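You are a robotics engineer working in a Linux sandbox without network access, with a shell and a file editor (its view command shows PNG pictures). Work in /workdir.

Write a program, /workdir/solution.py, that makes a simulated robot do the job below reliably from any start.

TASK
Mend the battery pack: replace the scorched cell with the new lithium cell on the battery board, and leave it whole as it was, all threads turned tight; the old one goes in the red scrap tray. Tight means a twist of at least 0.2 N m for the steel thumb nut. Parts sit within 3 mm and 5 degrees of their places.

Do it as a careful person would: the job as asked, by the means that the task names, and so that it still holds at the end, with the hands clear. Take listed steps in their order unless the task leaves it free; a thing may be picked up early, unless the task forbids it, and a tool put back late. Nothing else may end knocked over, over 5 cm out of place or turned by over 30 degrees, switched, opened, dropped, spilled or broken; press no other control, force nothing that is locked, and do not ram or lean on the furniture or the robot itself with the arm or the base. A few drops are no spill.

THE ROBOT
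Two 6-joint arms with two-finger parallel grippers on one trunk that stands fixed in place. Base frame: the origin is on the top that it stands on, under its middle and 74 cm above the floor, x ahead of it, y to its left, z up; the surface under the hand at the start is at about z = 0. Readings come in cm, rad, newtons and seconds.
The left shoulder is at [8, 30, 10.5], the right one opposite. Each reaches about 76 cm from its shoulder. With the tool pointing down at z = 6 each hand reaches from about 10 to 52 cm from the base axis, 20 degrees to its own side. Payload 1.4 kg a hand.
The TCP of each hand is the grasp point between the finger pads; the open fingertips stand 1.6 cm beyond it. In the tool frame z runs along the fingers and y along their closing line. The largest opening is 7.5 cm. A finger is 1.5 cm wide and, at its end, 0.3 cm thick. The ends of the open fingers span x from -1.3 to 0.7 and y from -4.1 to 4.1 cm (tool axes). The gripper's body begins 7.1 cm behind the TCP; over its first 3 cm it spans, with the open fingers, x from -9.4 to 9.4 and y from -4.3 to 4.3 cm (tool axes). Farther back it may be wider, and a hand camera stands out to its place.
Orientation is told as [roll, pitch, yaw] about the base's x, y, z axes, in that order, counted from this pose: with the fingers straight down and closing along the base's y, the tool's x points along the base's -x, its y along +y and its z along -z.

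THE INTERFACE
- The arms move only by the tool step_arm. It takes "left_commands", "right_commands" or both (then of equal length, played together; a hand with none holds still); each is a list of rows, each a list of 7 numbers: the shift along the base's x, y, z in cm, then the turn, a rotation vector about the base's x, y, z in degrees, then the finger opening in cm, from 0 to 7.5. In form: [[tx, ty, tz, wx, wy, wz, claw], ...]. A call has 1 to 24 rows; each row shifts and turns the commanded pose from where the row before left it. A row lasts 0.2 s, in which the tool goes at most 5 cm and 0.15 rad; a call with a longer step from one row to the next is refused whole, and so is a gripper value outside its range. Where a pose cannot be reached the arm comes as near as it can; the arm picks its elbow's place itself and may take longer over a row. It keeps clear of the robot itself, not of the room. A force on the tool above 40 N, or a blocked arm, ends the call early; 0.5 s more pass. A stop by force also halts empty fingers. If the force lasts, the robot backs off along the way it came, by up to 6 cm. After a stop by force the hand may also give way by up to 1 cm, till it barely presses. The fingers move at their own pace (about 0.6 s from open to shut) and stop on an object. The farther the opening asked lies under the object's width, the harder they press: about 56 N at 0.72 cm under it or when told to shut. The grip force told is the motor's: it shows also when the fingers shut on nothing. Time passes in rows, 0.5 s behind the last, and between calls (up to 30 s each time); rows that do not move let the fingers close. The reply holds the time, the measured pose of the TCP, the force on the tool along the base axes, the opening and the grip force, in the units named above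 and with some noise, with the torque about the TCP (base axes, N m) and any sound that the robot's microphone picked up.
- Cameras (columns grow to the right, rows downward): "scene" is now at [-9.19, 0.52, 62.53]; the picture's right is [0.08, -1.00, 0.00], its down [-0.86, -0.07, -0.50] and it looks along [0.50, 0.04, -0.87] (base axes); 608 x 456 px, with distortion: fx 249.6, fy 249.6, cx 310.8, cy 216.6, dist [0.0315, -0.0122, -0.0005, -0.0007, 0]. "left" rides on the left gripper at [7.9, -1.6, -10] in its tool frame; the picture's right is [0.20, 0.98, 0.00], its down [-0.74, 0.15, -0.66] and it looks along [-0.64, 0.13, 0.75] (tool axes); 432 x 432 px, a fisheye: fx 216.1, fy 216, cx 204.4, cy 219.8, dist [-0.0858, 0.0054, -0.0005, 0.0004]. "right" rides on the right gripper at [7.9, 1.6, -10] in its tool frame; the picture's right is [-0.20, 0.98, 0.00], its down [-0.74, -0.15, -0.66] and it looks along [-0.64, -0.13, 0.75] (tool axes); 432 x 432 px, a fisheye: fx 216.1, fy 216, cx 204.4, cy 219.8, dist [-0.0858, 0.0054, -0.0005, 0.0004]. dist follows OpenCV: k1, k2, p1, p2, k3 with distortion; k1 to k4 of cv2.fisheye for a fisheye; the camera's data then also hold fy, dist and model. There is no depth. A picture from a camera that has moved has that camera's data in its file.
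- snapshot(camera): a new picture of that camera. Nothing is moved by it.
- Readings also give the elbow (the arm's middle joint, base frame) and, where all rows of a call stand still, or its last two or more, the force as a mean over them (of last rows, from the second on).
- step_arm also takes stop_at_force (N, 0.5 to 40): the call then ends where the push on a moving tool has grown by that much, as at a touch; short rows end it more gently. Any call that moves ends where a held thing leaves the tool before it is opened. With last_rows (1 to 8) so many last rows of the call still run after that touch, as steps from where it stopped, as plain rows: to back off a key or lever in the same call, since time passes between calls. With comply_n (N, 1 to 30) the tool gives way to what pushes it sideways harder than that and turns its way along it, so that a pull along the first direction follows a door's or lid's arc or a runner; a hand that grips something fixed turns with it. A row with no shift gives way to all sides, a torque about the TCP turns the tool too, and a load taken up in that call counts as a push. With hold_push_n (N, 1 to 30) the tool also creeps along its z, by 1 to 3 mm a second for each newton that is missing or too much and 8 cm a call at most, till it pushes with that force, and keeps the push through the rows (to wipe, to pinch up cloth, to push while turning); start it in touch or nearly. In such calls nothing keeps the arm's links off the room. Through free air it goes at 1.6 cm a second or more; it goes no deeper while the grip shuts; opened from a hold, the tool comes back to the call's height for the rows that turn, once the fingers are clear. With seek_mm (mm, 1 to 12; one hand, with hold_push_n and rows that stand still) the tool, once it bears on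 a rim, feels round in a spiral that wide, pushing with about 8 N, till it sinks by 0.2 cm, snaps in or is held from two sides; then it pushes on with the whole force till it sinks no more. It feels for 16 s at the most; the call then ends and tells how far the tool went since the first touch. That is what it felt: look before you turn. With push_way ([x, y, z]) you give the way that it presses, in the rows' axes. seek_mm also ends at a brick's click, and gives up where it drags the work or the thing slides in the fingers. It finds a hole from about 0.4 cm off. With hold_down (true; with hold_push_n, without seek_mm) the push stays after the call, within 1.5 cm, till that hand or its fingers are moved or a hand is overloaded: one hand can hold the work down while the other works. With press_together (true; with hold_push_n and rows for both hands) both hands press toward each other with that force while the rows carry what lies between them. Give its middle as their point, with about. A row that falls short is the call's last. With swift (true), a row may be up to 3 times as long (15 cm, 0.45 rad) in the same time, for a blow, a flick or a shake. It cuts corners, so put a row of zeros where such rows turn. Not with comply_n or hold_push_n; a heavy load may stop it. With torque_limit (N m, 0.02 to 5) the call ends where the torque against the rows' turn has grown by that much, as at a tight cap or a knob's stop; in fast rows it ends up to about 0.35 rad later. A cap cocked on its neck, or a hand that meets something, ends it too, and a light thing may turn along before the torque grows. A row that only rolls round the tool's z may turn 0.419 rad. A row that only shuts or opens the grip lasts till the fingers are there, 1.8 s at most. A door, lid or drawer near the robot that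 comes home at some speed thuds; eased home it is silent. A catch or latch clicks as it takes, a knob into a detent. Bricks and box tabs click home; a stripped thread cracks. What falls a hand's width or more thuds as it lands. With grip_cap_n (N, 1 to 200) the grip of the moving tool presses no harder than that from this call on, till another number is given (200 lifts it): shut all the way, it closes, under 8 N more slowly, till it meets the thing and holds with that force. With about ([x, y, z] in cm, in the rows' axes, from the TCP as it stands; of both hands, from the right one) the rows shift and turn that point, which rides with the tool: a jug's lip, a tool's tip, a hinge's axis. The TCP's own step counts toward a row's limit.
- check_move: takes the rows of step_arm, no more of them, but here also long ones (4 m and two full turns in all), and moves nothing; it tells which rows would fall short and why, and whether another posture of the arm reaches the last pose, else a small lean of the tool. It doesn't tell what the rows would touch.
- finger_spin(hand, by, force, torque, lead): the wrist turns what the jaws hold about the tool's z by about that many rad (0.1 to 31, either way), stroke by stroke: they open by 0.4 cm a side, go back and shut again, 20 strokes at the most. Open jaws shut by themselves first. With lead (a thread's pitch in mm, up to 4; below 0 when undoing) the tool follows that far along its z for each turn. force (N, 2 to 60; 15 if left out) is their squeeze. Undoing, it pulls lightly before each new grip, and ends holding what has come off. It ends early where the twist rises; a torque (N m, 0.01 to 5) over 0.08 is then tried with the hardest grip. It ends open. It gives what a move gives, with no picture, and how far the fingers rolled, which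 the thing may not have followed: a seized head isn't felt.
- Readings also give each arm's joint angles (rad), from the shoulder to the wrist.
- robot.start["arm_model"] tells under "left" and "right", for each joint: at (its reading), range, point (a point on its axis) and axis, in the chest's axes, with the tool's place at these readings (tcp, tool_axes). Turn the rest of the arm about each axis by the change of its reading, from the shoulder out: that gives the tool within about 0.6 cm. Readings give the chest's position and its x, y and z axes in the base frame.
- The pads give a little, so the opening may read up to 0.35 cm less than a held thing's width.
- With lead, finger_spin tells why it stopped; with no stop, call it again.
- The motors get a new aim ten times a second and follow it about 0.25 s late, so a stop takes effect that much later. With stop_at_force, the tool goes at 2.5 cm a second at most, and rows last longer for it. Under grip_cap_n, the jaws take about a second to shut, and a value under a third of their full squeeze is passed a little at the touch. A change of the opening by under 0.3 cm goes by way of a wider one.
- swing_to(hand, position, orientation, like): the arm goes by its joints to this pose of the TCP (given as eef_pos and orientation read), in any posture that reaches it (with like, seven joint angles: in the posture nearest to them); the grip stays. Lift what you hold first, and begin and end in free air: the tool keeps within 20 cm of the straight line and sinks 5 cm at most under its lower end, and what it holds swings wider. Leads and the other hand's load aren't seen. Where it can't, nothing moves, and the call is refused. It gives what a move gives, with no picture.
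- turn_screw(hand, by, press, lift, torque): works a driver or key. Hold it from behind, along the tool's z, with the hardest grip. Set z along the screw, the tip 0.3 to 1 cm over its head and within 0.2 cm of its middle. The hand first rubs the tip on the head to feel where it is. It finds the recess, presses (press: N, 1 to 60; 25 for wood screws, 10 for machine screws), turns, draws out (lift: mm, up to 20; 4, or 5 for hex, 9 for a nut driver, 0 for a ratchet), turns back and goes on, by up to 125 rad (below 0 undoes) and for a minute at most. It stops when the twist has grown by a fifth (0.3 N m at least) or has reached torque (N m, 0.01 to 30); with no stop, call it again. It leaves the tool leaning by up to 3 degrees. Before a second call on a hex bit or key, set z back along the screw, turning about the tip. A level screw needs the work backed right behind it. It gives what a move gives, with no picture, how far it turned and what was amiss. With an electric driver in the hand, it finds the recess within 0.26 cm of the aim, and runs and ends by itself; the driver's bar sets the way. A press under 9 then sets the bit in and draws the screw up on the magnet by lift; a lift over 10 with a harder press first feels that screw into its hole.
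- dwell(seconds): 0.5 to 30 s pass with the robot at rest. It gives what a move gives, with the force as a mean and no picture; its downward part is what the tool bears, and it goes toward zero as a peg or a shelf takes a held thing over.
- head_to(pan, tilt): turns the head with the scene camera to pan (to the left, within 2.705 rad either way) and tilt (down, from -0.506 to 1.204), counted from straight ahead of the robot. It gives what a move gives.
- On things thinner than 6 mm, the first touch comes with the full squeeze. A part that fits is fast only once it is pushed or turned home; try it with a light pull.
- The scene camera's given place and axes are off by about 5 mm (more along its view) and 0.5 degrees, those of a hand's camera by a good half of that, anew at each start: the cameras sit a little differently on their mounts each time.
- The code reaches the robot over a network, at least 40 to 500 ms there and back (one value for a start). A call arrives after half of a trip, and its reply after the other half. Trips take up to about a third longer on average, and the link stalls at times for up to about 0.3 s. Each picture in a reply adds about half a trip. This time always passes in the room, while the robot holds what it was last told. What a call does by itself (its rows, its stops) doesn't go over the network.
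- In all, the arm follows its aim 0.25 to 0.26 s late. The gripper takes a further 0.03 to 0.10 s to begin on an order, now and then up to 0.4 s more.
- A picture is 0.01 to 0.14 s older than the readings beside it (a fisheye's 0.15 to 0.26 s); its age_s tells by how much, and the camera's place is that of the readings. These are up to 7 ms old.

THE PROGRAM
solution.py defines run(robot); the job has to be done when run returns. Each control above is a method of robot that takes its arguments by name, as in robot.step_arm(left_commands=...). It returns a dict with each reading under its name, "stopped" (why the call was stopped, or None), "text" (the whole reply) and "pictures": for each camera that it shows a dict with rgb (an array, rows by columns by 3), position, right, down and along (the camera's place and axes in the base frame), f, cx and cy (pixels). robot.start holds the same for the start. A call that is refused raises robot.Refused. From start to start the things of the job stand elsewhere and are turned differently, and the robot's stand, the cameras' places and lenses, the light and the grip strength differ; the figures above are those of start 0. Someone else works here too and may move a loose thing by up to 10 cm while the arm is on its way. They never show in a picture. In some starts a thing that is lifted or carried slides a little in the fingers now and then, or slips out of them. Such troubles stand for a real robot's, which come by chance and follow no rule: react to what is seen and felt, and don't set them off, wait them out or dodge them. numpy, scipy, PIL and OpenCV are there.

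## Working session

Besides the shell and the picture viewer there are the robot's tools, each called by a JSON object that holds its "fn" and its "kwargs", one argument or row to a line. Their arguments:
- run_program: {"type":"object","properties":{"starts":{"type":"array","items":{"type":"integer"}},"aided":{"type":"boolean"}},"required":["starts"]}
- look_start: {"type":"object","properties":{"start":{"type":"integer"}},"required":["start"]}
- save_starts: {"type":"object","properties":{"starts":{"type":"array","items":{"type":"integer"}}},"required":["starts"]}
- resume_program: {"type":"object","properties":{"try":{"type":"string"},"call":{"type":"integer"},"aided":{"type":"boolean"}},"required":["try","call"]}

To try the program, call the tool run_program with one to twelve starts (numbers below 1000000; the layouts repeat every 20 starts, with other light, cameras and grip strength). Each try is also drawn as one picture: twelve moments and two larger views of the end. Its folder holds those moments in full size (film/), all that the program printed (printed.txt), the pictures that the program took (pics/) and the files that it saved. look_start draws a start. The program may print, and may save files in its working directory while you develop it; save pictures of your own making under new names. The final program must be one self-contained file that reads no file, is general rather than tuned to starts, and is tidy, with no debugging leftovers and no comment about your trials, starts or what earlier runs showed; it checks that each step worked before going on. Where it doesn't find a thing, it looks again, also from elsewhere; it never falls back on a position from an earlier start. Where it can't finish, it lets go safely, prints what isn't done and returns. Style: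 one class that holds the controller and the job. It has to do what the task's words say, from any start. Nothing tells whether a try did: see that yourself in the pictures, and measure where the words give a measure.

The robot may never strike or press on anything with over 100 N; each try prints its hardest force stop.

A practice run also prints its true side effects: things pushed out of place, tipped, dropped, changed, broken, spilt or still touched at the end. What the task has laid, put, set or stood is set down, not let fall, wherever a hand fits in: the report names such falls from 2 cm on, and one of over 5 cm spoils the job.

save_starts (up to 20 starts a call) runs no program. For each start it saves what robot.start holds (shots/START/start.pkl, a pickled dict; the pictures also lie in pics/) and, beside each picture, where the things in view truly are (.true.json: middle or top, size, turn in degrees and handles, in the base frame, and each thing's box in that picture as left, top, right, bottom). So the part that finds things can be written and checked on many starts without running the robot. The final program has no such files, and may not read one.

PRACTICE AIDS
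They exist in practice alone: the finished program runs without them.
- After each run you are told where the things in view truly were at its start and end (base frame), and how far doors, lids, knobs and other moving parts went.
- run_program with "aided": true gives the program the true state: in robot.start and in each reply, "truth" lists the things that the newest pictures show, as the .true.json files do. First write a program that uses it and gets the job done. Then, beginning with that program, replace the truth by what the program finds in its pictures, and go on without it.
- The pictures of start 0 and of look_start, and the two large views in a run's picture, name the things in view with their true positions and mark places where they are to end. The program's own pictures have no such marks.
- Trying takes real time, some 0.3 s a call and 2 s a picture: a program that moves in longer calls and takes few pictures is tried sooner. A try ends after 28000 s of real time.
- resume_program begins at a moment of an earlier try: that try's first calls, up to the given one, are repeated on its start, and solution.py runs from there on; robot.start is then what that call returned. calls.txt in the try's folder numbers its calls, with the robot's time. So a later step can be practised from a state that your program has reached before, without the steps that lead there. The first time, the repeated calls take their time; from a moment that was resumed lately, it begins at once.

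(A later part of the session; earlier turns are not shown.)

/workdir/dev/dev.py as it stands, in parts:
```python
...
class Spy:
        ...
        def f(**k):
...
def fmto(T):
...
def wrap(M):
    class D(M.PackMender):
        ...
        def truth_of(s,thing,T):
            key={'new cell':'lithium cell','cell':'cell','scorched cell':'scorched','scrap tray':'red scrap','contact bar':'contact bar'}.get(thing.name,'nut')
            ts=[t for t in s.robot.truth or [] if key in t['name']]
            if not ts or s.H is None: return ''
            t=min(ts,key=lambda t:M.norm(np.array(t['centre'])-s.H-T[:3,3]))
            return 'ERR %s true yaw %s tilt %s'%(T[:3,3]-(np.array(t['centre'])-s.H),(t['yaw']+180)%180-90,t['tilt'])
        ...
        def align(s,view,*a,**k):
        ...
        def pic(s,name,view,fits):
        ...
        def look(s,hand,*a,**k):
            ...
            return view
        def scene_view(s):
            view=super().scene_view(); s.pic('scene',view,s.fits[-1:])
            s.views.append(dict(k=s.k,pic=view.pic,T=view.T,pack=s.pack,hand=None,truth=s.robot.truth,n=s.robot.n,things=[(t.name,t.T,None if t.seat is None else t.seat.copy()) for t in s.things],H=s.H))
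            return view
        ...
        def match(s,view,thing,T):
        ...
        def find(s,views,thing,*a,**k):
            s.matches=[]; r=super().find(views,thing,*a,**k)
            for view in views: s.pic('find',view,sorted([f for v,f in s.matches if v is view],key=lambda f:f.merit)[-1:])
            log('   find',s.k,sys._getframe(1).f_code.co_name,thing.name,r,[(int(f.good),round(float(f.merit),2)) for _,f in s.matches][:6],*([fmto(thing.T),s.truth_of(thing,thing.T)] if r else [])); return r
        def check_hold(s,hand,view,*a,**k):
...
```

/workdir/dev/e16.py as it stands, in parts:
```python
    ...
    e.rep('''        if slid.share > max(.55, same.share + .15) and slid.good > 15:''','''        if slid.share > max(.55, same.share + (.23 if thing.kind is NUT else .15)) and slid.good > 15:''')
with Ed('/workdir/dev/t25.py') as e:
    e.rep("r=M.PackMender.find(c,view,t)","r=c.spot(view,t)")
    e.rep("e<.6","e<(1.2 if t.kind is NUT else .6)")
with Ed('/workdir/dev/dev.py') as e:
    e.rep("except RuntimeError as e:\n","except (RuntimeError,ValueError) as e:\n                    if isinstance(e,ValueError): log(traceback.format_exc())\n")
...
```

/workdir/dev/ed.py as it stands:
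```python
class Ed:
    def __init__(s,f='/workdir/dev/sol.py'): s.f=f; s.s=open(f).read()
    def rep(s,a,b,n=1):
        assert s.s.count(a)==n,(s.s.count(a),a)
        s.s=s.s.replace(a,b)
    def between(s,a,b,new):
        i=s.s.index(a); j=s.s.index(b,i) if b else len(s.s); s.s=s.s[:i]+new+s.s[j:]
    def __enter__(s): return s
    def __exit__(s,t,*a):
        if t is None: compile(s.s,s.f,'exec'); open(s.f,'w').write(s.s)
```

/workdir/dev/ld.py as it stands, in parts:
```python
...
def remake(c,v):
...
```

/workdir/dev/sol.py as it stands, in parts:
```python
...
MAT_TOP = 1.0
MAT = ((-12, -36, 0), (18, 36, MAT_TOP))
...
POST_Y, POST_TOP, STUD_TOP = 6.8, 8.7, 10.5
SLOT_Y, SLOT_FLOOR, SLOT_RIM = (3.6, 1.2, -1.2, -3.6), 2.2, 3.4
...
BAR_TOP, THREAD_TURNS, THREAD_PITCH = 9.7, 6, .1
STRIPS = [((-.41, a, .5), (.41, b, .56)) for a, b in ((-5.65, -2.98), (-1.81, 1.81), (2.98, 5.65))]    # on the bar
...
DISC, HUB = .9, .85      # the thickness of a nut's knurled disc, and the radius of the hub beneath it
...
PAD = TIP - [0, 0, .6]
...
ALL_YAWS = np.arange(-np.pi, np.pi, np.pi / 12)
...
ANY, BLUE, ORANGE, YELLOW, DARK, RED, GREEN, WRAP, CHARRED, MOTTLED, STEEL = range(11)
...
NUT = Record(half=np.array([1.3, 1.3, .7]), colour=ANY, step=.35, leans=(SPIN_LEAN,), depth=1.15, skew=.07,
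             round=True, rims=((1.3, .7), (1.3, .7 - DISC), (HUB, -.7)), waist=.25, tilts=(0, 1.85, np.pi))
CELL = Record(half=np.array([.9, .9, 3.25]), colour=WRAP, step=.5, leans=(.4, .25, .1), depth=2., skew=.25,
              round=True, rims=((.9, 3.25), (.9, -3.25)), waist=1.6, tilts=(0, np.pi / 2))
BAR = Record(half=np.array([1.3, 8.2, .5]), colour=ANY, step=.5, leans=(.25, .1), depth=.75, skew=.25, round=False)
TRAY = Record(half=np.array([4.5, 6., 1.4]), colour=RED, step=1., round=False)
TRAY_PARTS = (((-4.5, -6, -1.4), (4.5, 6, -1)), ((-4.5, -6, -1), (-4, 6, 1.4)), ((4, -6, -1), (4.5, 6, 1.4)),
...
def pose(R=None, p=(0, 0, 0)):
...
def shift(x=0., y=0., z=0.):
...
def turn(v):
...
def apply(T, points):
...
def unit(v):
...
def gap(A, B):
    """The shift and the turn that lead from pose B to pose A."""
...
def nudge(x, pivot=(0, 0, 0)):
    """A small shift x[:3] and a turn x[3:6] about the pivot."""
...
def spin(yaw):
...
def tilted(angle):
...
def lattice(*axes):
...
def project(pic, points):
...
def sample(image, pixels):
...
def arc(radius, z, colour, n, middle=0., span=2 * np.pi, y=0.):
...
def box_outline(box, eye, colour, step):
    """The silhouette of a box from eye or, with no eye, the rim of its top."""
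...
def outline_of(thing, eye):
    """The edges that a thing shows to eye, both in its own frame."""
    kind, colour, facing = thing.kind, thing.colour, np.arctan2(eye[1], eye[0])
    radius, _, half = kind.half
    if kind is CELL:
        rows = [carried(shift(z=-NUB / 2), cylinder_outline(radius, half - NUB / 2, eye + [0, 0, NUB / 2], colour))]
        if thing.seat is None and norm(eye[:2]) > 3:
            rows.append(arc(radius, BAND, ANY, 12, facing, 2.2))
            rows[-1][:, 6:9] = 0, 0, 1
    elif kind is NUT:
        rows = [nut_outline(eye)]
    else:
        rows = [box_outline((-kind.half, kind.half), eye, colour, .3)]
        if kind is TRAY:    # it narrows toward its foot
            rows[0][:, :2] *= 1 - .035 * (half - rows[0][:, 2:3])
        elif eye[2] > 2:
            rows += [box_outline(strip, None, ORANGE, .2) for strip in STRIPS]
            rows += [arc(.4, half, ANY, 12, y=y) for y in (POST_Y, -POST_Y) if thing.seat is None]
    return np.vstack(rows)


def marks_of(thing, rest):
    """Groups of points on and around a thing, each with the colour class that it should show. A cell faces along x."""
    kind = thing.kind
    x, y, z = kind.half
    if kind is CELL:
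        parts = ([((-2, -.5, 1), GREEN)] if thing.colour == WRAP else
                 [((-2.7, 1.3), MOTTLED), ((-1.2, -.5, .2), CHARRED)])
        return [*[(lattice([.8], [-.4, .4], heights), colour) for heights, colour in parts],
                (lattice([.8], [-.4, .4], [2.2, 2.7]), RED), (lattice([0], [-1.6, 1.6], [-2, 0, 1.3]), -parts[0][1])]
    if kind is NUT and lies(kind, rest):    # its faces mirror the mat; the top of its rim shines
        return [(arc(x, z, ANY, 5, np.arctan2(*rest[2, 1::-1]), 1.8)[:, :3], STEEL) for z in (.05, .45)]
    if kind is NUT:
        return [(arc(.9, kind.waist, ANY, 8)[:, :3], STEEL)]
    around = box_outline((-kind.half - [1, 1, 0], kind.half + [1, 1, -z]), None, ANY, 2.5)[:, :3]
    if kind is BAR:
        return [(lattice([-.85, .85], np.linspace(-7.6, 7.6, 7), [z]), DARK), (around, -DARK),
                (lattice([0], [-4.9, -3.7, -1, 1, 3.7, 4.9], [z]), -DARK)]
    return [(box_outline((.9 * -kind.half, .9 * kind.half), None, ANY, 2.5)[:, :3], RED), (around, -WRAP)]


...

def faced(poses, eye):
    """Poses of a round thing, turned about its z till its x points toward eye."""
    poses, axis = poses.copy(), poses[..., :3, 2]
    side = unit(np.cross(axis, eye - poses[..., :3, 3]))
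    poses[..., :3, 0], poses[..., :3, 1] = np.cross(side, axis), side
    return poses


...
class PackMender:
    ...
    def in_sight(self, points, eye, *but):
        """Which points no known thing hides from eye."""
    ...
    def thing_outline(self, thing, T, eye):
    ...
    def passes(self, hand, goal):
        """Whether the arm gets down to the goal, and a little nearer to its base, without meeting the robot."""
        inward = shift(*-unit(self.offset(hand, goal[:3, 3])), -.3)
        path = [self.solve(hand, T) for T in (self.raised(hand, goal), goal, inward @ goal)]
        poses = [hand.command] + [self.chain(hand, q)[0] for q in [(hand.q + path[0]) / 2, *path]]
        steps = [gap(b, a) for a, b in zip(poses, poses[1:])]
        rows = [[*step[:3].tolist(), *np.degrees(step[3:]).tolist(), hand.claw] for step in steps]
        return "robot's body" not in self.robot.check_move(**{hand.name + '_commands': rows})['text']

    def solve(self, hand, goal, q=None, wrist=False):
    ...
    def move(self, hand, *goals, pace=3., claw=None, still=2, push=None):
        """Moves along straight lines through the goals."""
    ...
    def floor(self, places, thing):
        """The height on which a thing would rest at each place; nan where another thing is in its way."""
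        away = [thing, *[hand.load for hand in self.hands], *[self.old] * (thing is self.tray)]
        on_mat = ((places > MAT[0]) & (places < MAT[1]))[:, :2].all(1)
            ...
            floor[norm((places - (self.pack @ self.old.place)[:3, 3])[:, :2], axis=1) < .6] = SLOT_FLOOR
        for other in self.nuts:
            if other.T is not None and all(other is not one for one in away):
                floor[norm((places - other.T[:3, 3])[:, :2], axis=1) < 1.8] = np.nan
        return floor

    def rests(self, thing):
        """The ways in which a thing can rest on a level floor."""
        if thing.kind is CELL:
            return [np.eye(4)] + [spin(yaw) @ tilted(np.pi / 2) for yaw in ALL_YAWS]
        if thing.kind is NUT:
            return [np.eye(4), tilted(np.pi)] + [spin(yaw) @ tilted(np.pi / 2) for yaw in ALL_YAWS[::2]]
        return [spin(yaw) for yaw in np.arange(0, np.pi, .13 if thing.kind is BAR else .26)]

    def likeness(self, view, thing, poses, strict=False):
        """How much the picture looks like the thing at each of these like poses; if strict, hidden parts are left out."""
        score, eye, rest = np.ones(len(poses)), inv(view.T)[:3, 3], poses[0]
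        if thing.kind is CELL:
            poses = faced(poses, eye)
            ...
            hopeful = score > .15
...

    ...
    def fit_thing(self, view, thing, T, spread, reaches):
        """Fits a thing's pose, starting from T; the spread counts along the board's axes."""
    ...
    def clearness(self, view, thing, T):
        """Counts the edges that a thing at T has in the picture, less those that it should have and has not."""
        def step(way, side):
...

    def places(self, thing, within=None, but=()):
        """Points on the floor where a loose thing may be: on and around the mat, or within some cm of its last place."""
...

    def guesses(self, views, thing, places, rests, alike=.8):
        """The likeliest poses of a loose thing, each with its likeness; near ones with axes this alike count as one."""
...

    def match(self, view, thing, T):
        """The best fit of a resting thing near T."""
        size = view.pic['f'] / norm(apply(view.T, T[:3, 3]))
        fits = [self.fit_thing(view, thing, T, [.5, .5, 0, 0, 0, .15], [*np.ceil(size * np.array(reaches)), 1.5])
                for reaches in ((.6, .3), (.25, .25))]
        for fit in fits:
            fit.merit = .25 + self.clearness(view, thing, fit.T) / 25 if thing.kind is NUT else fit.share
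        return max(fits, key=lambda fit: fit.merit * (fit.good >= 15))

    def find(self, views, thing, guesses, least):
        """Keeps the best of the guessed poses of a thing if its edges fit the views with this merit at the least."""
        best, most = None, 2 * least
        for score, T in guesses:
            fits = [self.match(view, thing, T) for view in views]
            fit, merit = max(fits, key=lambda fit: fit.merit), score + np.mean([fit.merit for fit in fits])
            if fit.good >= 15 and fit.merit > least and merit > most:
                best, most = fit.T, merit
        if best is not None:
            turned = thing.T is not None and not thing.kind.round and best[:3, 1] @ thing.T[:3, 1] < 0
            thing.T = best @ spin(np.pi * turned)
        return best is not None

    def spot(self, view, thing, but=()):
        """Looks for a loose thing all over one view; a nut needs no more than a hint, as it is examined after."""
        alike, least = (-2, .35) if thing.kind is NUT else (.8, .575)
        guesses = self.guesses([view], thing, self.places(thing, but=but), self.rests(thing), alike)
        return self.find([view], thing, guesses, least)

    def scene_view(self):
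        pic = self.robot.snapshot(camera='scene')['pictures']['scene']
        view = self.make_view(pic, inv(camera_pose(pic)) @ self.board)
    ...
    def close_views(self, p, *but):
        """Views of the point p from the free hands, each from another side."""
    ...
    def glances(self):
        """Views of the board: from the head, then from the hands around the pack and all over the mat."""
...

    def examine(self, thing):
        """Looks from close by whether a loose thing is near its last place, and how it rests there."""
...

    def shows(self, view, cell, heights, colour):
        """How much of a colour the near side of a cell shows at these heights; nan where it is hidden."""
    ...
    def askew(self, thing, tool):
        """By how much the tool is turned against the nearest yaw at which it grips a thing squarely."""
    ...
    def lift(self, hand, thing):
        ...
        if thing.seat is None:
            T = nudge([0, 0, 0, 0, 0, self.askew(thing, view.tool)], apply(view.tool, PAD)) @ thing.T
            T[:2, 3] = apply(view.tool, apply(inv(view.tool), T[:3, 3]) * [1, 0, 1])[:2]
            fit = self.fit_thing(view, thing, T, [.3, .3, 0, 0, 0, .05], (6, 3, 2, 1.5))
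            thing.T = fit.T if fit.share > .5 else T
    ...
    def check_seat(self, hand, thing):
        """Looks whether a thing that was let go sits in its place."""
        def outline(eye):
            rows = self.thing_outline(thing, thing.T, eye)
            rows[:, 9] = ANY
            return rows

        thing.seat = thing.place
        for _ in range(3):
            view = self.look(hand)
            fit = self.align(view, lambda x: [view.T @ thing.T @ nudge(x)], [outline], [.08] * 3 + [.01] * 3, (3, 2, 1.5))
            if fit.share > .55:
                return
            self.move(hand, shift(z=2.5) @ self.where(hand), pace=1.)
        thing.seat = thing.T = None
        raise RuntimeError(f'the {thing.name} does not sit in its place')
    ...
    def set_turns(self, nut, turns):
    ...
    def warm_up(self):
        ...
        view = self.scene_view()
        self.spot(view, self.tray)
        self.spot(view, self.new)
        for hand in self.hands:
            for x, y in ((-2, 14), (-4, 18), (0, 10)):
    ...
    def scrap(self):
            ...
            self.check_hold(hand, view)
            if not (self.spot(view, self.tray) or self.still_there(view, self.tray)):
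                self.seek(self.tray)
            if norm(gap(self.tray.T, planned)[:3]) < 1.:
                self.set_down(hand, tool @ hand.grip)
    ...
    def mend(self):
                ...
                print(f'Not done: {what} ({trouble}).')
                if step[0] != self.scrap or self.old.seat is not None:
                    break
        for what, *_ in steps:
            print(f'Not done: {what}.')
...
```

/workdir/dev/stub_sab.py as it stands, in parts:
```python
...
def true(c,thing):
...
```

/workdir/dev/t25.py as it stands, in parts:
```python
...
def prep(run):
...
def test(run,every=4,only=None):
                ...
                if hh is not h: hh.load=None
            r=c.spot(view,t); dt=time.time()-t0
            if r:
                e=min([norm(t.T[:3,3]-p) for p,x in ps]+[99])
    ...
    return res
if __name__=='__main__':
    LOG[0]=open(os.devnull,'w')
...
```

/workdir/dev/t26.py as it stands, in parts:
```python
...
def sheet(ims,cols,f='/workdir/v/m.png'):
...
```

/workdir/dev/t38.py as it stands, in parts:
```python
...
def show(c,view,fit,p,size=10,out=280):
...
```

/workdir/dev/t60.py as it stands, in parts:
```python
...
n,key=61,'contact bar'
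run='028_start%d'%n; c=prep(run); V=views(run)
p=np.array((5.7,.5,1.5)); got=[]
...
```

View /workdir/v/m.png

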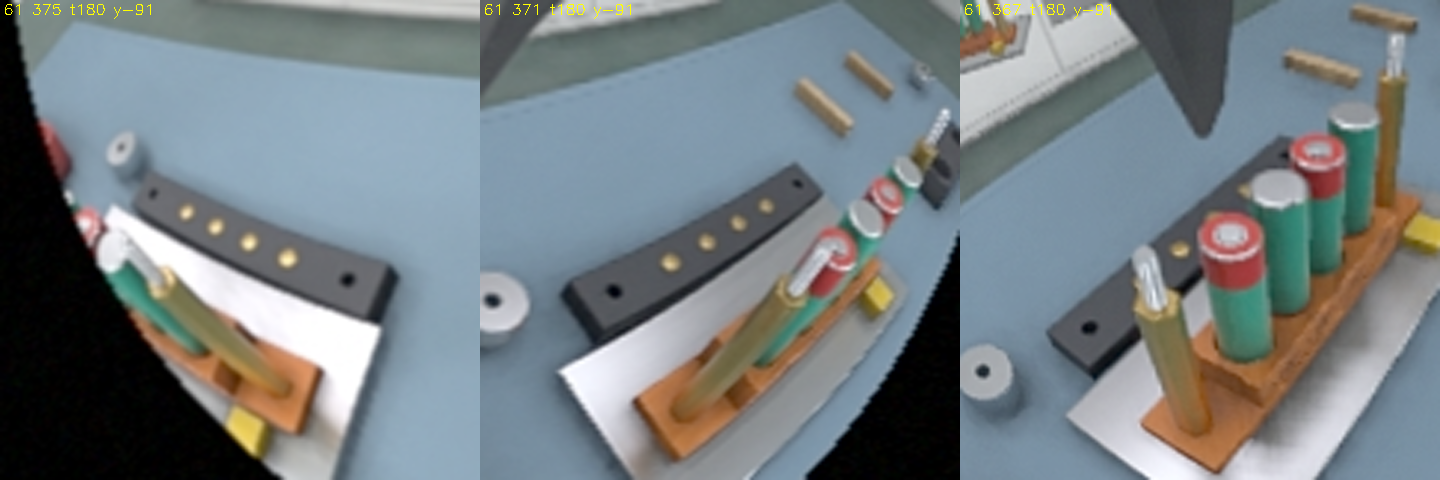

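```bash
cd /workdir/dev; cat > e17.py <<'E'
from ed import Ed
with Ed() as e:
    e.rep('''        elif eye[2] > 2:
            rows += [box_outline(strip, None, ORANGE, .2) for strip in STRIPS]
            rows += [arc(.4, half, ANY, 12, y=y) for y in (POST_Y, -POST_Y) if thing.seat is None]
''','''        elif abs(eye[2]) > 2:
            rows += ([box_outline(strip, None, ORANGE, .2) for strip in STRIPS] if eye[2] > 0 else
                     [arc(.35, -half, -DARK, 12, y=y) for y in SLOT_Y])
            rows += [arc(.4, half * np.sign(eye[2]), ANY, 12, y=y) for y in (POST_Y, -POST_Y) if thing.seat is None]
''')
    e.rep('def marks_of(thing, rest):','def marks_of(thing, rest, eye):')
    e.rep('''        return [(lattice([-.85, .85], np.linspace(-7.6, 7.6, 7), [z]), DARK), (around, -DARK),
                (lattice([0], [-4.9, -3.7, -1, 1, 3.7, 4.9], [z]), -DARK)]
''','''        side = np.sign(apply(inv(rest), eye)[2])    # copper strips show on its top, and none beneath
        return [(lattice([-.85, .85], np.linspace(-7.6, 7.6, 7), [side * z]), DARK), (around, -DARK),
                (lattice([0], [-5, -4.6, -.2, .2, 4.6, 5], [side * z]), -side * DARK)]
''')
    e.rep('marks_of(thing, rest):','marks_of(thing, rest, eye):')
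    e.rep('''def faced(poses, eye):''','''def squared(kind, T, tool):
    """The pose of a loose thing at T once the fingers have shut on it."""
    axis, closing = T[:3, 2 if kind.round else 0], tool[:3, 1]
    want = axis - axis @ closing * closing if kind.round else axis @ closing * closing
    T = nudge([0, 0, 0, *np.cross(axis, unit(want))], apply(tool, PAD)) @ T
    return shift(*-apply(inv(tool), T[:3, 3])[1] * closing) @ T


def faced(poses, eye):''')
    e.rep('''        return "robot's body" not in self.robot.check_move(**{hand.name + '_commands': rows})['text']
''','''        verdict = self.robot.check_move(**{hand.name + '_commands': rows})['text']
        return "robot's body" not in verdict and 'other arm' not in verdict
''')
    e.rep('''        for other in self.nuts:
            if other.T is not None and all(other is not one for one in away):
''','''        for other in self.nuts:
            if thing.kind is NUT and other.T is not None and all(other is not one for one in away):
''')
    e.between('    def rests(self, thing):','    def likeness(','''    def rests(self, thing):
        """The ways in which a thing can rest on a level floor."""
        return [np.eye(4)] * thing.kind.round + [spin(yaw) @ tilted(tilt) for tilt, yaws in thing.kind.rests
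                                                 for yaw in yaws]

    def leanings(self, thing):
        """The ways in which a long thing can rest with one end on something higher."""
        long = 2 if thing.kind is CELL else 1
        return [pose(turn(slope * np.cross(T[:3, long], [0, 0, 1]))) @ T for T in self.rests(thing)
                if abs(T[2, long]) < .1 for slope in thing.kind.slopes]

''')
    e.rep('''             round=True, rims=((1.3, .7), (1.3, .7 - DISC), (HUB, -.7)), waist=.25, tilts=(0, 1.85, np.pi))''',
'''             round=True, rims=((1.3, .7), (1.3, .7 - DISC), (HUB, -.7)), waist=.25, tilts=(0, 1.85, np.pi),
             rests=((np.pi, [0]), (np.pi / 2, ALL_YAWS[::2])), slopes=())''')
    e.rep('''waist=1.6, tilts=(0, np.pi / 2))''','''waist=1.6, tilts=(0, np.pi / 2),
              rests=((np.pi / 2, ALL_YAWS),), slopes=(-.7, -.35, .35, .7))''')
    e.rep('''depth=.75, skew=.25, round=False)''','''depth=.75, skew=.25, round=False,
             rests=[(roll, np.arange(0, np.pi, .13)) for roll in np.arange(4) * np.pi / 2],
             slopes=(-.55, -.35, -.15, .15, .35, .55))''')
    e.rep('''colour=RED, step=1., round=False)''','''colour=RED, step=1., round=False, rests=((0, ALL_YAWS[12:]),), slopes=())''')
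    e.between('    def places(self, thing','    def guesses(','''    def places(self, thing, near=None, within=0., but=()):
        """Points on the floor where a loose thing may be: on and around the mat, or within some cm of a point."""
        places = lattice(*[np.arange(low - 8, high + 8, thing.kind.step) for low, high in np.array(MAT).T[:2]], [0])
        if within:
            places = places[norm(places[:, :2] - near[:2], axis=1) < within]
        for p in but:
            places = places[norm(places[:, :2] - p[:2], axis=1) > 2]
        places[:, 2] = self.floor(places, thing)
        return places[places[:, 2] <= (MAT_TOP if thing.kind is TRAY else STUD_TOP)]

''')
    e.between('    def match(self, view','    def scene_view(','''    def match(self, view, thing, T):
        """The best fit of a resting thing near T. Only the bar has edges enough to tell how it is tilted."""
        size = view.pic['f'] / norm(apply(view.T, T[:3, 3]))
        fits = []
        for tilting, reaches in product((0, 1) if thing.kind is BAR else (0,), ((.6, .3), (.25, .25))):
            fit = self.fit_thing(view, thing, T, [.5, .5, .5 * tilting, .15 * tilting, .15 * tilting, .15],
                                 [*np.ceil(size * np.array(reaches)), *[2] * 2 * tilting, 1.5])
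            fit.merit = .25 + self.clearness(view, thing, fit.T) / 25 if thing.kind is NUT else fit.share - .1 * tilting
            fits.append(fit)
        return max(fits, key=lambda fit: fit.merit * (fit.good >= 15))

    def find(self, views, thing, guesses, least):
        """The best of the guessed poses of a thing whose edges fit the views with this merit at the least, or None."""
        best, most = None, 2 * least
        for score, T in guesses:
            fits = [self.match(view, thing, T) for view in views]
            fit, merit = max(fits, key=lambda fit: fit.merit), score + np.mean([fit.merit for fit in fits])
            if fit.good >= 15 and fit.merit > least and merit > most:
                best, most = fit.T, merit
        if best is None or thing.kind.round:
            return best
        return best @ spin(np.pi * (best[:3, 1] @ (self.pack if thing.T is None else thing.T)[:3, 1] < 0))

    def spot(self, view, thing, least=.575, but=()):
        """The pose of a loose thing anywhere in one view, or None."""
        guesses = self.guesses([view], thing, self.places(thing, but=but), self.rests(thing),
                               -2 if thing.kind is NUT else .8)
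        return self.find([view], thing, guesses, least)

''')
    e.between('    def examine(self, thing','    def shows(self','''    def hints(self, thing):
        """Poses at which a loose thing may be: its last one, then what looks a little like it anywhere."""
        last, thing.T, tried = thing.T, None, []
        if last is not None:
            yield last
        for view in self.glances():
            for _ in range(3):
                T = self.spot(view, thing, .35, tried)
                if T is None:
                    break
                tried.append(T[:3, 3])
                yield T

    def examine(self, thing, hint):
        """Looks from close by whether a loose thing is near a pose; returns how it rests there, or None."""
        p = hint[:3, 3]
        views = list(islice(self.close_views(p), 1 if thing.kind is TRAY else 2))
        if not views:
            return hint if thing.kind is TRAY else None
        T = self.find(views, thing, self.guesses(views, thing, self.places(thing, p, 2.5), self.rests(thing)), .55)
        if T is None:
            places = self.places(thing, p, 4.)
            places = np.vstack([places, places[places[:, 2] > MAT_TOP] * [1, 1, 0] + [0, 0, MAT_TOP]])
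            T = self.find(views, thing, self.guesses(views, thing, places, self.leanings(thing), .97), .55)
        return T

    def seek(self, thing):
        """Finds a loose thing. A nut that has dropped onto its stud counts as screwed on."""
        for hint in self.hints(thing):
            thing.T = self.examine(thing, hint)
            if thing.T is not None:
                if thing.kind is NUT and norm(gap(thing.T, self.pack @ thing.place)[[0, 1, 3, 4]]) < .6:
                    self.set_turns(thing, THREAD_TURNS)
                return
        raise RuntimeError(f'the {thing.name} is not to be seen')

    def still_there(self, view, thing):
        """Measures a loose thing's pose anew; returns False if it should be in sight and is not."""
        T = view.T @ thing.T
        pixels = project(view.pic, apply(T, self.thing_outline(thing, thing.T, inv(T)[:3, 3])[:, :3]))
        rests = [pose(thing.T)] if thing.kind.round else self.rests(thing)
        guesses = [(.5, thing.T), *self.guesses([view], thing, self.places(thing, thing.T[:3, 3], 1.5), rests)]
        T = self.find([view], thing, guesses, .45)
        if T is None:
            return (sample(view.free, pixels) > .9).sum() < 25
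        thing.T = T
        return True

    def sits(self, view, thing):
        """Whether the picture shows a seated thing's edges where they belong."""
        def outline(eye):
            rows = self.thing_outline(thing, thing.T, eye)
            rows[:, 9] = ANY
            return rows

        return self.align(view, lambda x: [view.T @ thing.T @ nudge(x)], [outline], [.08] * 3 + [.01] * 3,
                          (3, 2, 1.5)).share > .55

''')
    e.between('''        def outline(eye):
            rows = self.thing_outline(thing, thing.T, eye)
            rows[:, 9] = ANY
            return rows

        thing.seat = thing.place''','''                return
            self.move(hand, shift(z=2.5)''','''        thing.seat = thing.place
        for _ in range(3):
            if self.sits(self.look(hand), thing):
''')
    e.rep('''        self.spot(view, self.tray)
        self.spot(view, self.new)
''','''        for thing in (self.tray, self.new):
            thing.T = self.spot(view, thing)
''')
    e.rep('''            if not (self.spot(view, self.tray) or self.still_there(view, self.tray)):
                self.seek(self.tray)
''','''            seen = self.spot(view, self.tray)
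            if seen is not None:
                self.tray.T = seen
            elif not self.still_there(view, self.tray):
                self.seek(self.tray)
''')
    e.between('''            T = nudge([0, 0, 0, 0, 0, self.askew(thing, view.tool)]''','''            fit = self.fit_thing(view, thing, T, [.3, .3, 0, 0, 0, .05]''','''            T = squared(thing.kind, thing.T, view.tool)
''')
    e.rep('''                if step[0] != self.scrap or self.old.seat is not None:
                    break
''','''                break
''')
with Ed('/workdir/dev/dev.py') as e:
    e.rep('''thing.name,r,[(int(f.good),round(float(f.merit),2)) for _,f in s.matches][:6],*([fmto(thing.T),s.truth_of(thing,thing.T)] if r else [])); return r''',
          '''thing.name,r is not None,[(int(f.good),round(float(f.merit),2)) for _,f in s.matches][:6],*([fmto(r),s.truth_of(thing,r)] if r is not None else [])); return r''')
with Ed('/workdir/dev/t25.py') as e:
    e.rep('''r=c.spot(view,t); dt=time.time()-t0
''','''T=c.spot(view,t,.35 if t.kind is NUT else .575); r=T is not None; dt=time.time()-t0
            if r: t.T=T
''')
E
python3 e17.py; cat > t61.py <<'E'
from t38 import *
import time
CASES=((51,'contact bar',(5.5,1.6,1.9)),(61,'contact bar',(5.7,.5,1.5)),(57,'contact bar',(-13.9,-13.4,1.3)),(59,'lithium cell',(12.4,-8.8,3)),(55,'scorched',(-.8,-1,6.5)),(54,'nut',(0,-6.8,11)))
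def gather(run,key,p):
    c=prep(run); V=views(run); out=[]
    for k,v in reversed(list(V.items())):
        s=[x for x in v['truth'] if key in x['name'] and norm(np.array(x['centre'])-v['H']-p)<1.5]
        if not s: continue
        t=c.bar if 'bar' in key else c.new if 'lith' in key else c.old if 'scor' in key else c.nuts[0]
        if v.get('load') or v['things'][c.things.index(t) if False else [i for i,x in enumerate(c.things) if x is t][0]][2] is not None: continue
        h,view=remake(c,v); px=project(view.pic,apply(view.T,p[None])); eye=inv(view.T)[:3,3]
        if sample(view.free,px)[0]<.9 or any(norm(eye-e[2])<3 for e in out): continue
        out.append((k,v,eye,s[0]))
    return c,t,out
if __name__=='__main__':
  for n,key,p in CASES:
    if sys.argv[1:] and str(n) not in sys.argv[1:]: continue
    p=np.array(p); c,t,out=gather('028_start%d'%n,key,p); true=np.array(out[0][3]['centre'])-out[0][1]['H']
    print('==',n,key,true,out[0][3]['yaw'],out[0][3]['tilt']); close=[]
    for k,v,eye,s in out:
        h,view=remake(c,v); t.T=None; t0=time.time(); T=c.spot(view,t,.35)
        print('  ',k,v['hand'],round(norm(eye-p)),'hint',None if T is None else (fmto(T),round(norm(T[:2,3]-true[:2]),1)),round(time.time()-t0,1))
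        if v['hand'] and norm(eye-p)<27: close.append((norm(eye-p),k,view))
    close.sort(key=lambda x:x[0])
    for a,b in list(zip(close,close[1:]))[:3]:
        c.close_views=lambda p,*but: iter([a[2],b[2]]); t0=time.time(); T=c.examine(t,shift(*true+[.7,-.7,0]))
        print('   examine',a[1],b[1],None if T is None else (fmto(T),T[:3,3]-true),[(int(f.good),round(float(f.merit),2)) for _,f in c.matches][:8],round(time.time()-t0,1))
E
python3 t61.py
```

```text
== 51 contact bar [5.5 1.6 1.9] -88.0 14
   166 left 41 hint ('[ 5.76 -1.5   1.55] tilt [-11.6  -0.3] FLIP yaw -179.0', np.float64(3.1)) 8.9
   162 right 33 hint ('[-0.84 -1.08  4.7 ] tilt [ 56.3 -10.9] FLIP yaw -154.1', np.float64(6.9)) 8.3
   160 left 31 hint ('[ 5.68 -1.26  1.5 ] tilt [ 0. -0.] FLIP yaw -178.9', np.float64(2.9)) 9.0
   158 left 37 hint None 9.9
   156 right 26 hint ('[-0.75  0.93  3.52] tilt [-7.6  0.7] FLIP yaw -179.7', np.float64(6.3)) 9.3
   154 right 23 hint ('[ -1.17 -20.02   3.1 ] tilt [ 0. -0.] FLIP yaw -178.1', np.float64(22.6)) 9.1
   152 right 24 hint ('[5.58 0.61 1.6 ] tilt [-2.6 -1.1] FLIP yaw -179.5', np.float64(1.0)) 9.1
   150 right 29 hint ('[-1.04  0.53  3.9 ] tilt [ 0. -0.] FLIP yaw 179.9', np.float64(6.6)) 9.4
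   148 None 75 hint ('[-0.9  -0.79  3.9 ] tilt [ 0. -0.] FLIP yaw 179.4', np.float64(6.8)) 10.9
   examine 154 152 ('[3.71 0.3  4.34] tilt [-10.6  16.2] FLIP yaw -162.9', array([-1.79, -1.3 ,  2.44])) [(59, 0.7), (47, 0.67), (27, 0.14), (17, 0.09), (37, 0.19), (25, 0.13), (50, 0.13), (22, 0.11)] 34.9
   examine 152 156 None [(36, 0.17), (39, 0.22), (50, 0.34), (36, 0.28)] 28.9
== 61 contact bar [5.7 0.5 1.5] -91.0 180
   375 right 31 hint ('[5.63 0.57 1.5 ] tilt [0. 0.] FLIP yaw 178.5', np.float64(0.1)) 8.8
   373 right 39 hint ('[ 1.92 18.38  4.75] tilt [57.2 -3.7] FLIP yaw -107.7', np.float64(18.3)) 9.9
   371 left 32 hint ('[5.73 0.61 1.5 ] tilt [-0. -0.] FLIP yaw 178.6', np.float64(0.1)) 9.4
   369 left 39 hint ('[-2.13  2.57  2.05] tilt [-0.  0.] FLIP yaw 170.7', np.float64(8.1)) 9.9
   367 left 28 hint ('[-1.01  3.87  3.9 ] tilt [-0. -0.] FLIP yaw -179.3', np.float64(7.5)) 9.2
   365 left 25 hint ('[5.68 0.64 1.5 ] tilt [0. 0.] FLIP yaw 178.5', np.float64(0.1)) 9.2
   363 right 25 hint ('[5.69 0.51 1.5 ] tilt [0. 0.] FLIP yaw 178.6', np.float64(0.0)) 9.2
   361 right 30 hint ('[ 20.87 -11.32   0.5 ] tilt [ 0. -0.] FLIP yaw 179.7', np.float64(19.2)) 9.9
   359 None 75 hint ('[5.75 0.6  1.5 ] tilt [ 0. -0.] FLIP yaw 178.4', np.float64(0.1)) 11.1
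   examine 365 363 ('[5.68 0.64 1.5 ] tilt [0. 0.] FLIP yaw 178.5', array([-0.02,  0.14, -0.  ])) [(135, 0.97), (135, 0.96), (96, 0.39), (72, 0.37), (68, 0.25), (46, 0.23), (89, 0.66), (92, 0.62)] 4.6
== 57 contact bar [-13.9 -13.4   1.3] 166.0 6
   114 right 21 hint ('[-1.8   1.72  3.9 ] tilt [-0.  0.] FLIP yaw 156.0', np.float64(19.4)) 9.3
   110 left 44 hint ('[-16.01 -12.21   0.61] tilt [2.9 5.7] FLIP yaw -127.9', np.float64(2.4)) 9.8
   100 None 70 hint ('[-12.58  -4.84   1.28] tilt [52.9 -0.4] yaw 0.9', np.float64(8.7)) 10.2
== 59 lithium cell [12.4 -8.8  3. ] -83.0 112
   193 left 51 hint ('[ 14.3 -11.2   1.9] tilt [29.9 48.9] yaw 134.4', np.float64(3.1)) 0.7
   191 right 25 hint None 0.7
   187 left 40 hint ('[ 13.92 -10.38   1.9 ] tilt [34.3 45.9] yaw 114.5', np.float64(2.2)) 0.8
   184 right 20 hint ('[12.37 -8.62  1.9 ] tilt [57.3 -1.8] yaw 176.3', np.float64(0.2)) 0.7
   182 left 48 hint ('[ 15.02 -10.45   1.9 ] tilt [10.  56.4] yaw -101.0', np.float64(3.1)) 0.7
   180 right 30 hint ('[-0.74  2.93  6.65] tilt [-0. -0.] yaw 0.5', np.float64(17.6)) 0.7
   176 right 26 hint None 0.7
   174 right 33 hint None 0.7
   172 None 78 hint None 0.7
   examine 184 191 ('[12.33 -8.72  2.96] tilt [53.8  0.6] FLIP yaw -179.4', array([-0.07,  0.08, -0.04])) [(57, 0.63), (44, 0.49), (53, 0.59), (51, 0.57), (48, 0.53), (20, 0.22), (30, 0.33), (41, 0.46)] 2.4
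   examine 191 176 None [(44, 0.49), (41, 0.46), (45, 0.5), (35, 0.39), (41, 0.46), (23, 0.26)] 2.2
== 55 scorched [-0.7 -1.   5.5] -84.0 0
   303 right 25 hint None 0.6
   301 right 27 hint None 0.6
   296 None 69 hint None 0.6
   243 right 22 hint None 0.6
   241 right 24 hint None 0.6
   239 right 26 hint None 0.6
   185 right 30 hint None 0.7
   183 right 31 hint None 0.6
   181 right 33 hint None 0.6
   173 right 31 hint None 0.6
   169 left 33 hint ('[ 6.75 18.53  1.9 ] tilt [-57.3   0.6] yaw -83.4', np.float64(20.9)) 0.7
   167 left 22 hint ('[ 6.97 19.37  1.9 ] tilt [-57.3  -1.7] yaw 47.2', np.float64(21.8)) 0.6
   165 left 19 hint None 0.6
   163 right 17 hint None 0.6
   161 right 21 hint None 0.6
   examine 163 165 None [] 2.6
   examine 165 161 None [] 2.6
   examine 161 167 None [] 3.1
== 54 nut [ 0.  -6.8 11. ] 26.0 0
   149 left 45 hint ('[-10.55  28.56   2.3 ] tilt [-57.3  -2.1] yaw -152.3', np.float64(36.9)) 1.3
   147 None 69 hint ('[ 0.94 -7.04 10.4 ] tilt [ 0. -0.] FLIP yaw -180.0', np.float64(1.0)) 1.5
   135 right 17 hint ('[-9.89 28.46  2.3 ] tilt [-57.2   3.2] FLIP yaw -174.4', np.float64(36.6)) 1.2
   132 left 26 hint ('[ 0.64 -7.93 10.4 ] tilt [0. 0.] yaw -0.0', np.float64(1.3)) 1.2
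   127 right 17 hint ('[-0.34 -6.02 10.4 ] tilt [-0. -0.] yaw -0.1', np.float64(0.9)) 1.2
   126 right 11 hint ('[ 0.24 -5.99 10.4 ] tilt [0. 0.] FLIP yaw -180.0', np.float64(0.8)) 1.0
   examine 126 135 ('[ 0.2  -6.46 10.4 ] tilt [ 0. -0.] yaw -0.2', array([ 0.2 ,  0.34, -0.6 ])) [(18, 1.15), (31, 0.69), (26, 0.7), (17, 0.37), (26, 0.54), (24, 0.36), (15, 0.25), (21, 0.33)] 0.5
   examine 135 127 None [] 0.5
   examine 127 132 ('[-0.35 -6.   10.4 ] tilt [-0. -0.] yaw -0.1', array([-0.35,  0.8 , -0.6 ])) [(26, 1.14), (28, 0.67)] 0.4
```

```bash
cd /workdir/dev; cat > t62.py <<'E'
from t61 import *
ims=[]
def parts(c,view,t,T):
    eye=inv(view.T)[:3,3]; P=faced(T,eye) if t.kind is CELL else T; out=[]
    for marks,col in marks_of(t,T,eye):
        pts=apply(P,marks); px=project(view.pic,apply(view.T,pts)); seen=sample(view.free,px)*c.in_sight(pts,eye,t)
        out.append('%.2f(%d/%d)'%((sample(view.maps[col],px)*seen).sum()/max(seen.sum(),1e-6),seen.sum(),len(marks)))
    return out
for (n,key,p),T,ks,size in ((CASES[0],shift(5.5,1.6,1.9)@spin(.035)@tilted(.24),(148,152,154,160,166),20),(CASES[4],shift(-.7,-1,5.45),(296,303,301,243,163),12),(CASES[5],shift(0,-6.8,11),(147,135,132,127,126),6)):
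    p=np.array(p); c,t,out=gather('028_start%d'%n,key,p)
    for k,v,eye,s in out:
        if k not in ks: continue
        h,view=remake(c,v); t.T=None
        f=c.match(view,t,T); print(n,k,parts(c,view,t,T),c.likeness(view,t,T[None]),c.likeness(view,t,T[None],True),'floor',c.floor(T[None,:3,3].copy(),t),f.good,round(f.merit,2),fmto(f.T), c.old.seat is None)
        ims.append(show(c,view,f,T[:3,3],size,300))
sheet(ims,5)
E
python3 t62.py
```

```text
51 166 ['0.87(13/14)', '0.77(11/16)', '0.44(6/6)'] [0.22] [0.29] floor [1.] 98 0.49 [5.49 1.86 1.9 ] tilt [13.6  0.3] yaw 1.2 False
51 160 ['0.92(14/14)', '0.95(14/16)', '0.47(6/6)'] [0.36] [0.41] floor [1.] 165 0.74 [5.51 1.81 1.9 ] tilt [13.6  0.3] yaw 1.2 False
51 154 ['0.97(8/14)', '0.85(9/16)', '0.46(3/6)'] [0.34] [0.18] floor [1.] 121 0.83 [5.49 1.69 1.9 ] tilt [13.6  0.3] yaw 1.1 False
51 152 ['0.98(8/14)', '0.92(9/16)', '0.47(6/6)'] [0.33] [0.28] floor [1.] 129 0.79 [5.47 1.57 1.9 ] tilt [13.6  0.3] yaw 1.2 False
51 148 ['0.95(8/14)', '0.75(11/16)', '0.00(0/6)'] [0.28] [0.] floor [1.] 106 0.83 [5.49 1.63 1.9 ] tilt [13.6  0.3] yaw 1.1 False
55 303 ['1.00(1/4)', '1.00(3/6)', '1.00(2/4)', '0.03(3/6)'] [0.] [0.] floor [2.2] 37 0.88 [-0.66 -0.82  5.45] tilt [ 0. -0.] yaw -0.0 True
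55 301 ['0.90(1/4)', '1.00(3/6)', '1.00(2/4)', '0.03(3/6)'] [0.] [0.] floor [2.2] 37 0.88 [-0.67 -0.84  5.45] tilt [0. 0.] yaw -0.0 True
55 296 ['0.97(2/4)', '0.91(6/6)', '0.97(4/4)', '0.00(0/6)'] [0.29] [0.] floor [2.2] 51 0.78 [-0.89 -0.93  5.45] tilt [0. 0.] yaw -0.0 True
55 243 ['0.99(1/4)', '1.00(3/6)', '1.00(2/4)', '0.03(3/6)'] [0.] [0.] floor [2.2] 36 0.92 [-0.84 -0.92  5.45] tilt [-0.  0.] yaw 0.0 True
55 163 ['0.96(1/4)', '0.97(3/6)', '0.97(3/4)', '0.02(3/6)'] [0.3] [0.] floor [2.2] 45 0.96 [-0.68 -0.9   5.45] tilt [ 0. -0.] yaw 0.0 True
54 147 ['0.99(8/8)'] [0.96] [0.96] floor [10.5] 54 1.25 [ 0.07 -6.75 11.  ] tilt [-0.  0.] yaw -0.0 True
54 135 ['0.91(5/8)'] [0.34] [0.34] floor [10.5] 35 0.71 [ 0.04 -6.81 11.  ] tilt [0. 0.] yaw 0.0 True
54 132 ['0.99(8/8)'] [0.64] [0.64] floor [10.5] 35 0.57 [ 0.05 -6.79 11.  ] tilt [0. 0.] yaw 0.0 True
54 127 ['0.90(8/8)'] [0.83] [0.83] floor [10.5] 58 1.31 [ 0.04 -6.77 11.  ] tilt [-0. -0.] yaw -0.1 True
54 126 ['0.99(8/8)'] [1.03] [1.03] floor [10.5] 49 1.42 [-0.06 -6.75 11.  ] tilt [ 0. -0.] yaw 0.1 True
```

View /workdir/v/m.png

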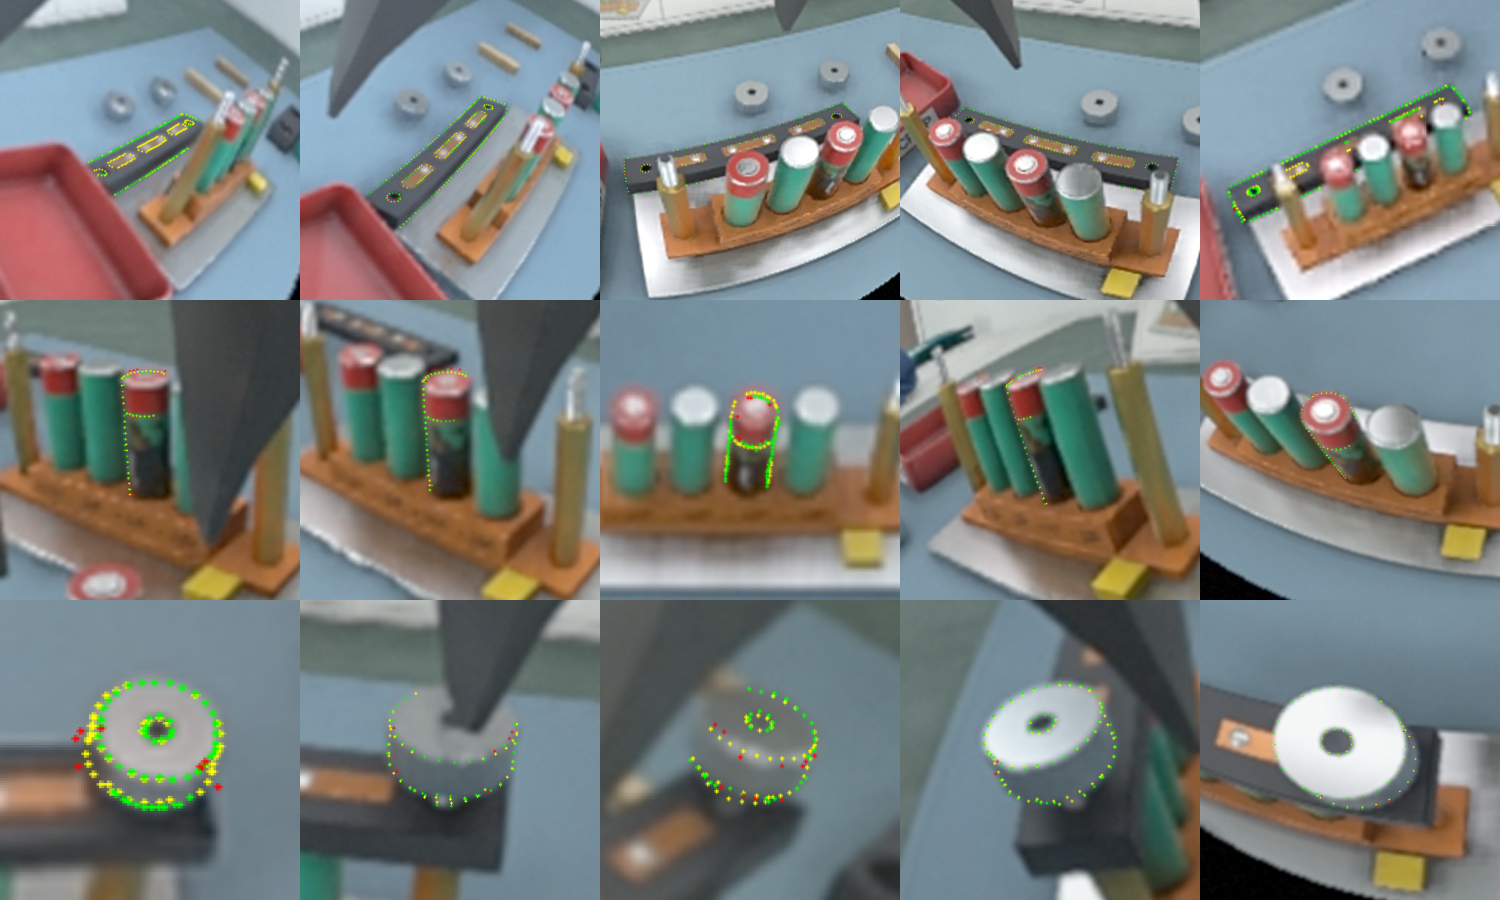

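```bash
cd /workdir/dev; cat > t63.py <<'E'
from t61 import *
def val(c,view,t,T,marks,col):
    eye=inv(view.T)[:3,3]; pts=apply(T,marks); px=project(view.pic,apply(view.T,pts)); seen=sample(view.free,px)*c.in_sight(pts,eye,t)
    return '%.2f'%((sample(view.maps[col],px)*seen).sum()/seen.sum()) if seen.sum()>.9 else ' -- '
def row(c,view,t,T,z):
    A=lattice([0],[-5,-4.6,-.2,.2,4.6,5],[z]); B=lattice([0],SLOT_Y,[z]); C=lattice([0],[-2.4,2.4],[z])
    return 'strip O %s D %s | rivet -D %s Y %s O %s | gap D %s'%(val(c,view,t,T,A,ORANGE),val(c,view,t,T,A,DARK),val(c,view,t,T,B,-DARK),val(c,view,t,T,B,YELLOW),val(c,view,t,T,B,ORANGE),val(c,view,t,T,C,DARK))
for (n,key,p),T,z in ((CASES[0],shift(5.5,1.6,1.9)@spin(.035)@tilted(.24),.5),(CASES[1],shift(5.7,.55,1.5)@spin(-.025)@tilted(np.pi),-.5)):
    p=np.array(p); c,t,out=gather('028_start%d'%n,key,p)
    for k,v,eye,s in out:
        h,view=remake(c,v); t.T=None; f=c.match(view,t,T); print(n,k,v['hand'],round(norm(eye-p)),row(c,view,t,f.T,z),round(f.merit,2),f.good)
# upright bar on the mat in scene views of other runs; empty slots
import glob
emp=[]
for d in sorted(glob.glob('/workdir/runs/02[78]_start*')):
    run=d.split('/')[-1]; c=prep(run); V=views(run); a=b=0
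    for k,v in V.items():
        th={i:x for i,x in enumerate(v['things'])}; bar=th[0]
        if v['hand'] is None and bar[2] is None and bar[1] is not None and bar[1][2,3]<2 and a<1:
            h,view=remake(c,v); f=c.match(view,c.bar,c.bar.T)
            if f.merit>.5: a+=1; print(run,k,row(c,view,c.bar,f.T,.5),round(f.merit,2),f.good)
        io=[i for i,x in enumerate(c.things) if x is c.old][0]; inew=[i for i,x in enumerate(c.things) if x is c.new][0]
        if v['hand'] and v['located'] and th[io][2] is None and th[inew][2] is None and v['load'] is None and th[io][1] is not None and norm(apply(v['T'],[0,0,5]))<27:
            h,view=remake(c,v); T=c.pack@c.old.place
            emp.append([(f.merit*(f.good>=15),norm(f.T[:3,3]-T[:3,3])) for f in (c.match(view,c.old,T),c.match(view,c.new,T))])
emp=np.array(emp); print(len(emp)); print(np.sort(emp[:,0,0])[::-1][:25]); print(np.sort(emp[:,1,0])[::-1][:25]); print(emp[np.argsort(-emp[:,0,0])[:10],0,1])
E
python3 t63.py
```

```text
51 166 left 41 strip O 0.07 D 0.51 | rivet -D 0.67 Y 0.01 O 0.01 | gap D 0.67 0.49 98
51 162 right 33 strip O  --  D  --  | rivet -D 0.98 Y 0.01 O 0.00 | gap D  --  0.88 35
51 160 left 31 strip O 0.80 D 0.51 | rivet -D 0.98 Y 0.01 O 0.01 | gap D 0.96 0.74 165
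51 158 left 37 strip O 0.18 D 0.83 | rivet -D 0.84 Y 0.01 O 0.00 | gap D 0.97 0.55 64
51 156 right 26 strip O  --  D  --  | rivet -D  --  Y  --  O  --  | gap D  --  0.91 32
51 154 right 23 strip O 0.97 D 0.54 | rivet -D 1.00 Y 0.01 O 0.00 | gap D 0.97 0.83 121
51 152 right 24 strip O 0.97 D 0.55 | rivet -D 1.00 Y 0.01 O 0.00 | gap D 0.98 0.79 129
51 150 right 29 strip O 0.84 D 0.59 | rivet -D  --  Y  --  O  --  | gap D  --  0.88 21
51 148 None 75 strip O  --  D  --  | rivet -D 0.93 Y 0.01 O 0.00 | gap D  --  0.83 106
61 375 right 31 strip O 0.00 D 0.89 | rivet -D 1.00 Y 0.24 O 0.02 | gap D 0.90 0.96 136
61 373 right 39 strip O  --  D  --  | rivet -D  --  Y  --  O  --  | gap D  --  1.0 17
61 371 left 32 strip O 0.00 D 0.98 | rivet -D 0.96 Y 0.25 O 0.05 | gap D 0.98 0.98 139
61 369 left 39 strip O 0.00 D 0.97 | rivet -D 0.85 Y 0.11 O 0.02 | gap D  --  0.96 52
61 367 left 28 strip O 0.00 D 0.94 | rivet -D 0.99 Y 0.45 O 0.15 | gap D  --  0.97 74
61 365 left 25 strip O 0.00 D 0.94 | rivet -D 1.00 Y 0.58 O 0.12 | gap D 0.95 0.96 137
61 363 right 25 strip O 0.00 D 0.92 | rivet -D 1.00 Y 0.55 O 0.08 | gap D 0.93 0.97 138
61 361 right 30 strip O  --  D  --  | rivet -D 0.99 Y 0.40 O 0.12 | gap D 0.97 0.9 37
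61 359 None 75 strip O 0.01 D 0.94 | rivet -D 0.98 Y 0.06 O 0.02 | gap D 0.88 0.96 104
028_start54 82 strip O 0.85 D 0.01 | rivet -D 1.00 Y 0.02 O 0.03 | gap D 0.96 0.84 199
028_start55 66 strip O 0.69 D 0.24 | rivet -D 0.99 Y 0.01 O 0.01 | gap D 0.95 0.78 184
028_start59 79 strip O 0.58 D 0.00 | rivet -D 1.00 Y 0.02 O 0.02 | gap D 0.73 0.79 187
028_start60 83 strip O 0.50 D 0.21 | rivet -D 0.99 Y 0.01 O 0.00 | gap D 0.95 0.72 171
028_start62 66 strip O 0.46 D 0.20 | rivet -D 0.99 Y 0.01 O 0.00 | gap D 0.96 0.69 164
56
[0.8  0.77 0.68 0.66 0.62 0.62 0.51 0.51 0.5  0.5  0.49 0.47 0.41 0.41 0.4  0.39 0.39 0.39 0.38 0.38 0.38 0.38 0.36 0.35 0.35]
[0.43 0.   0.   0.   0.   0.   0.   0.   0.   0.   0.   0.   0.   0.   0.   0.   0.   0.   0.   0.   0.   0.   0.   0.   0.  ]
[0.13 0.13 0.9  0.12 0.31 0.59 0.26 0.39 0.39 0.24]
```

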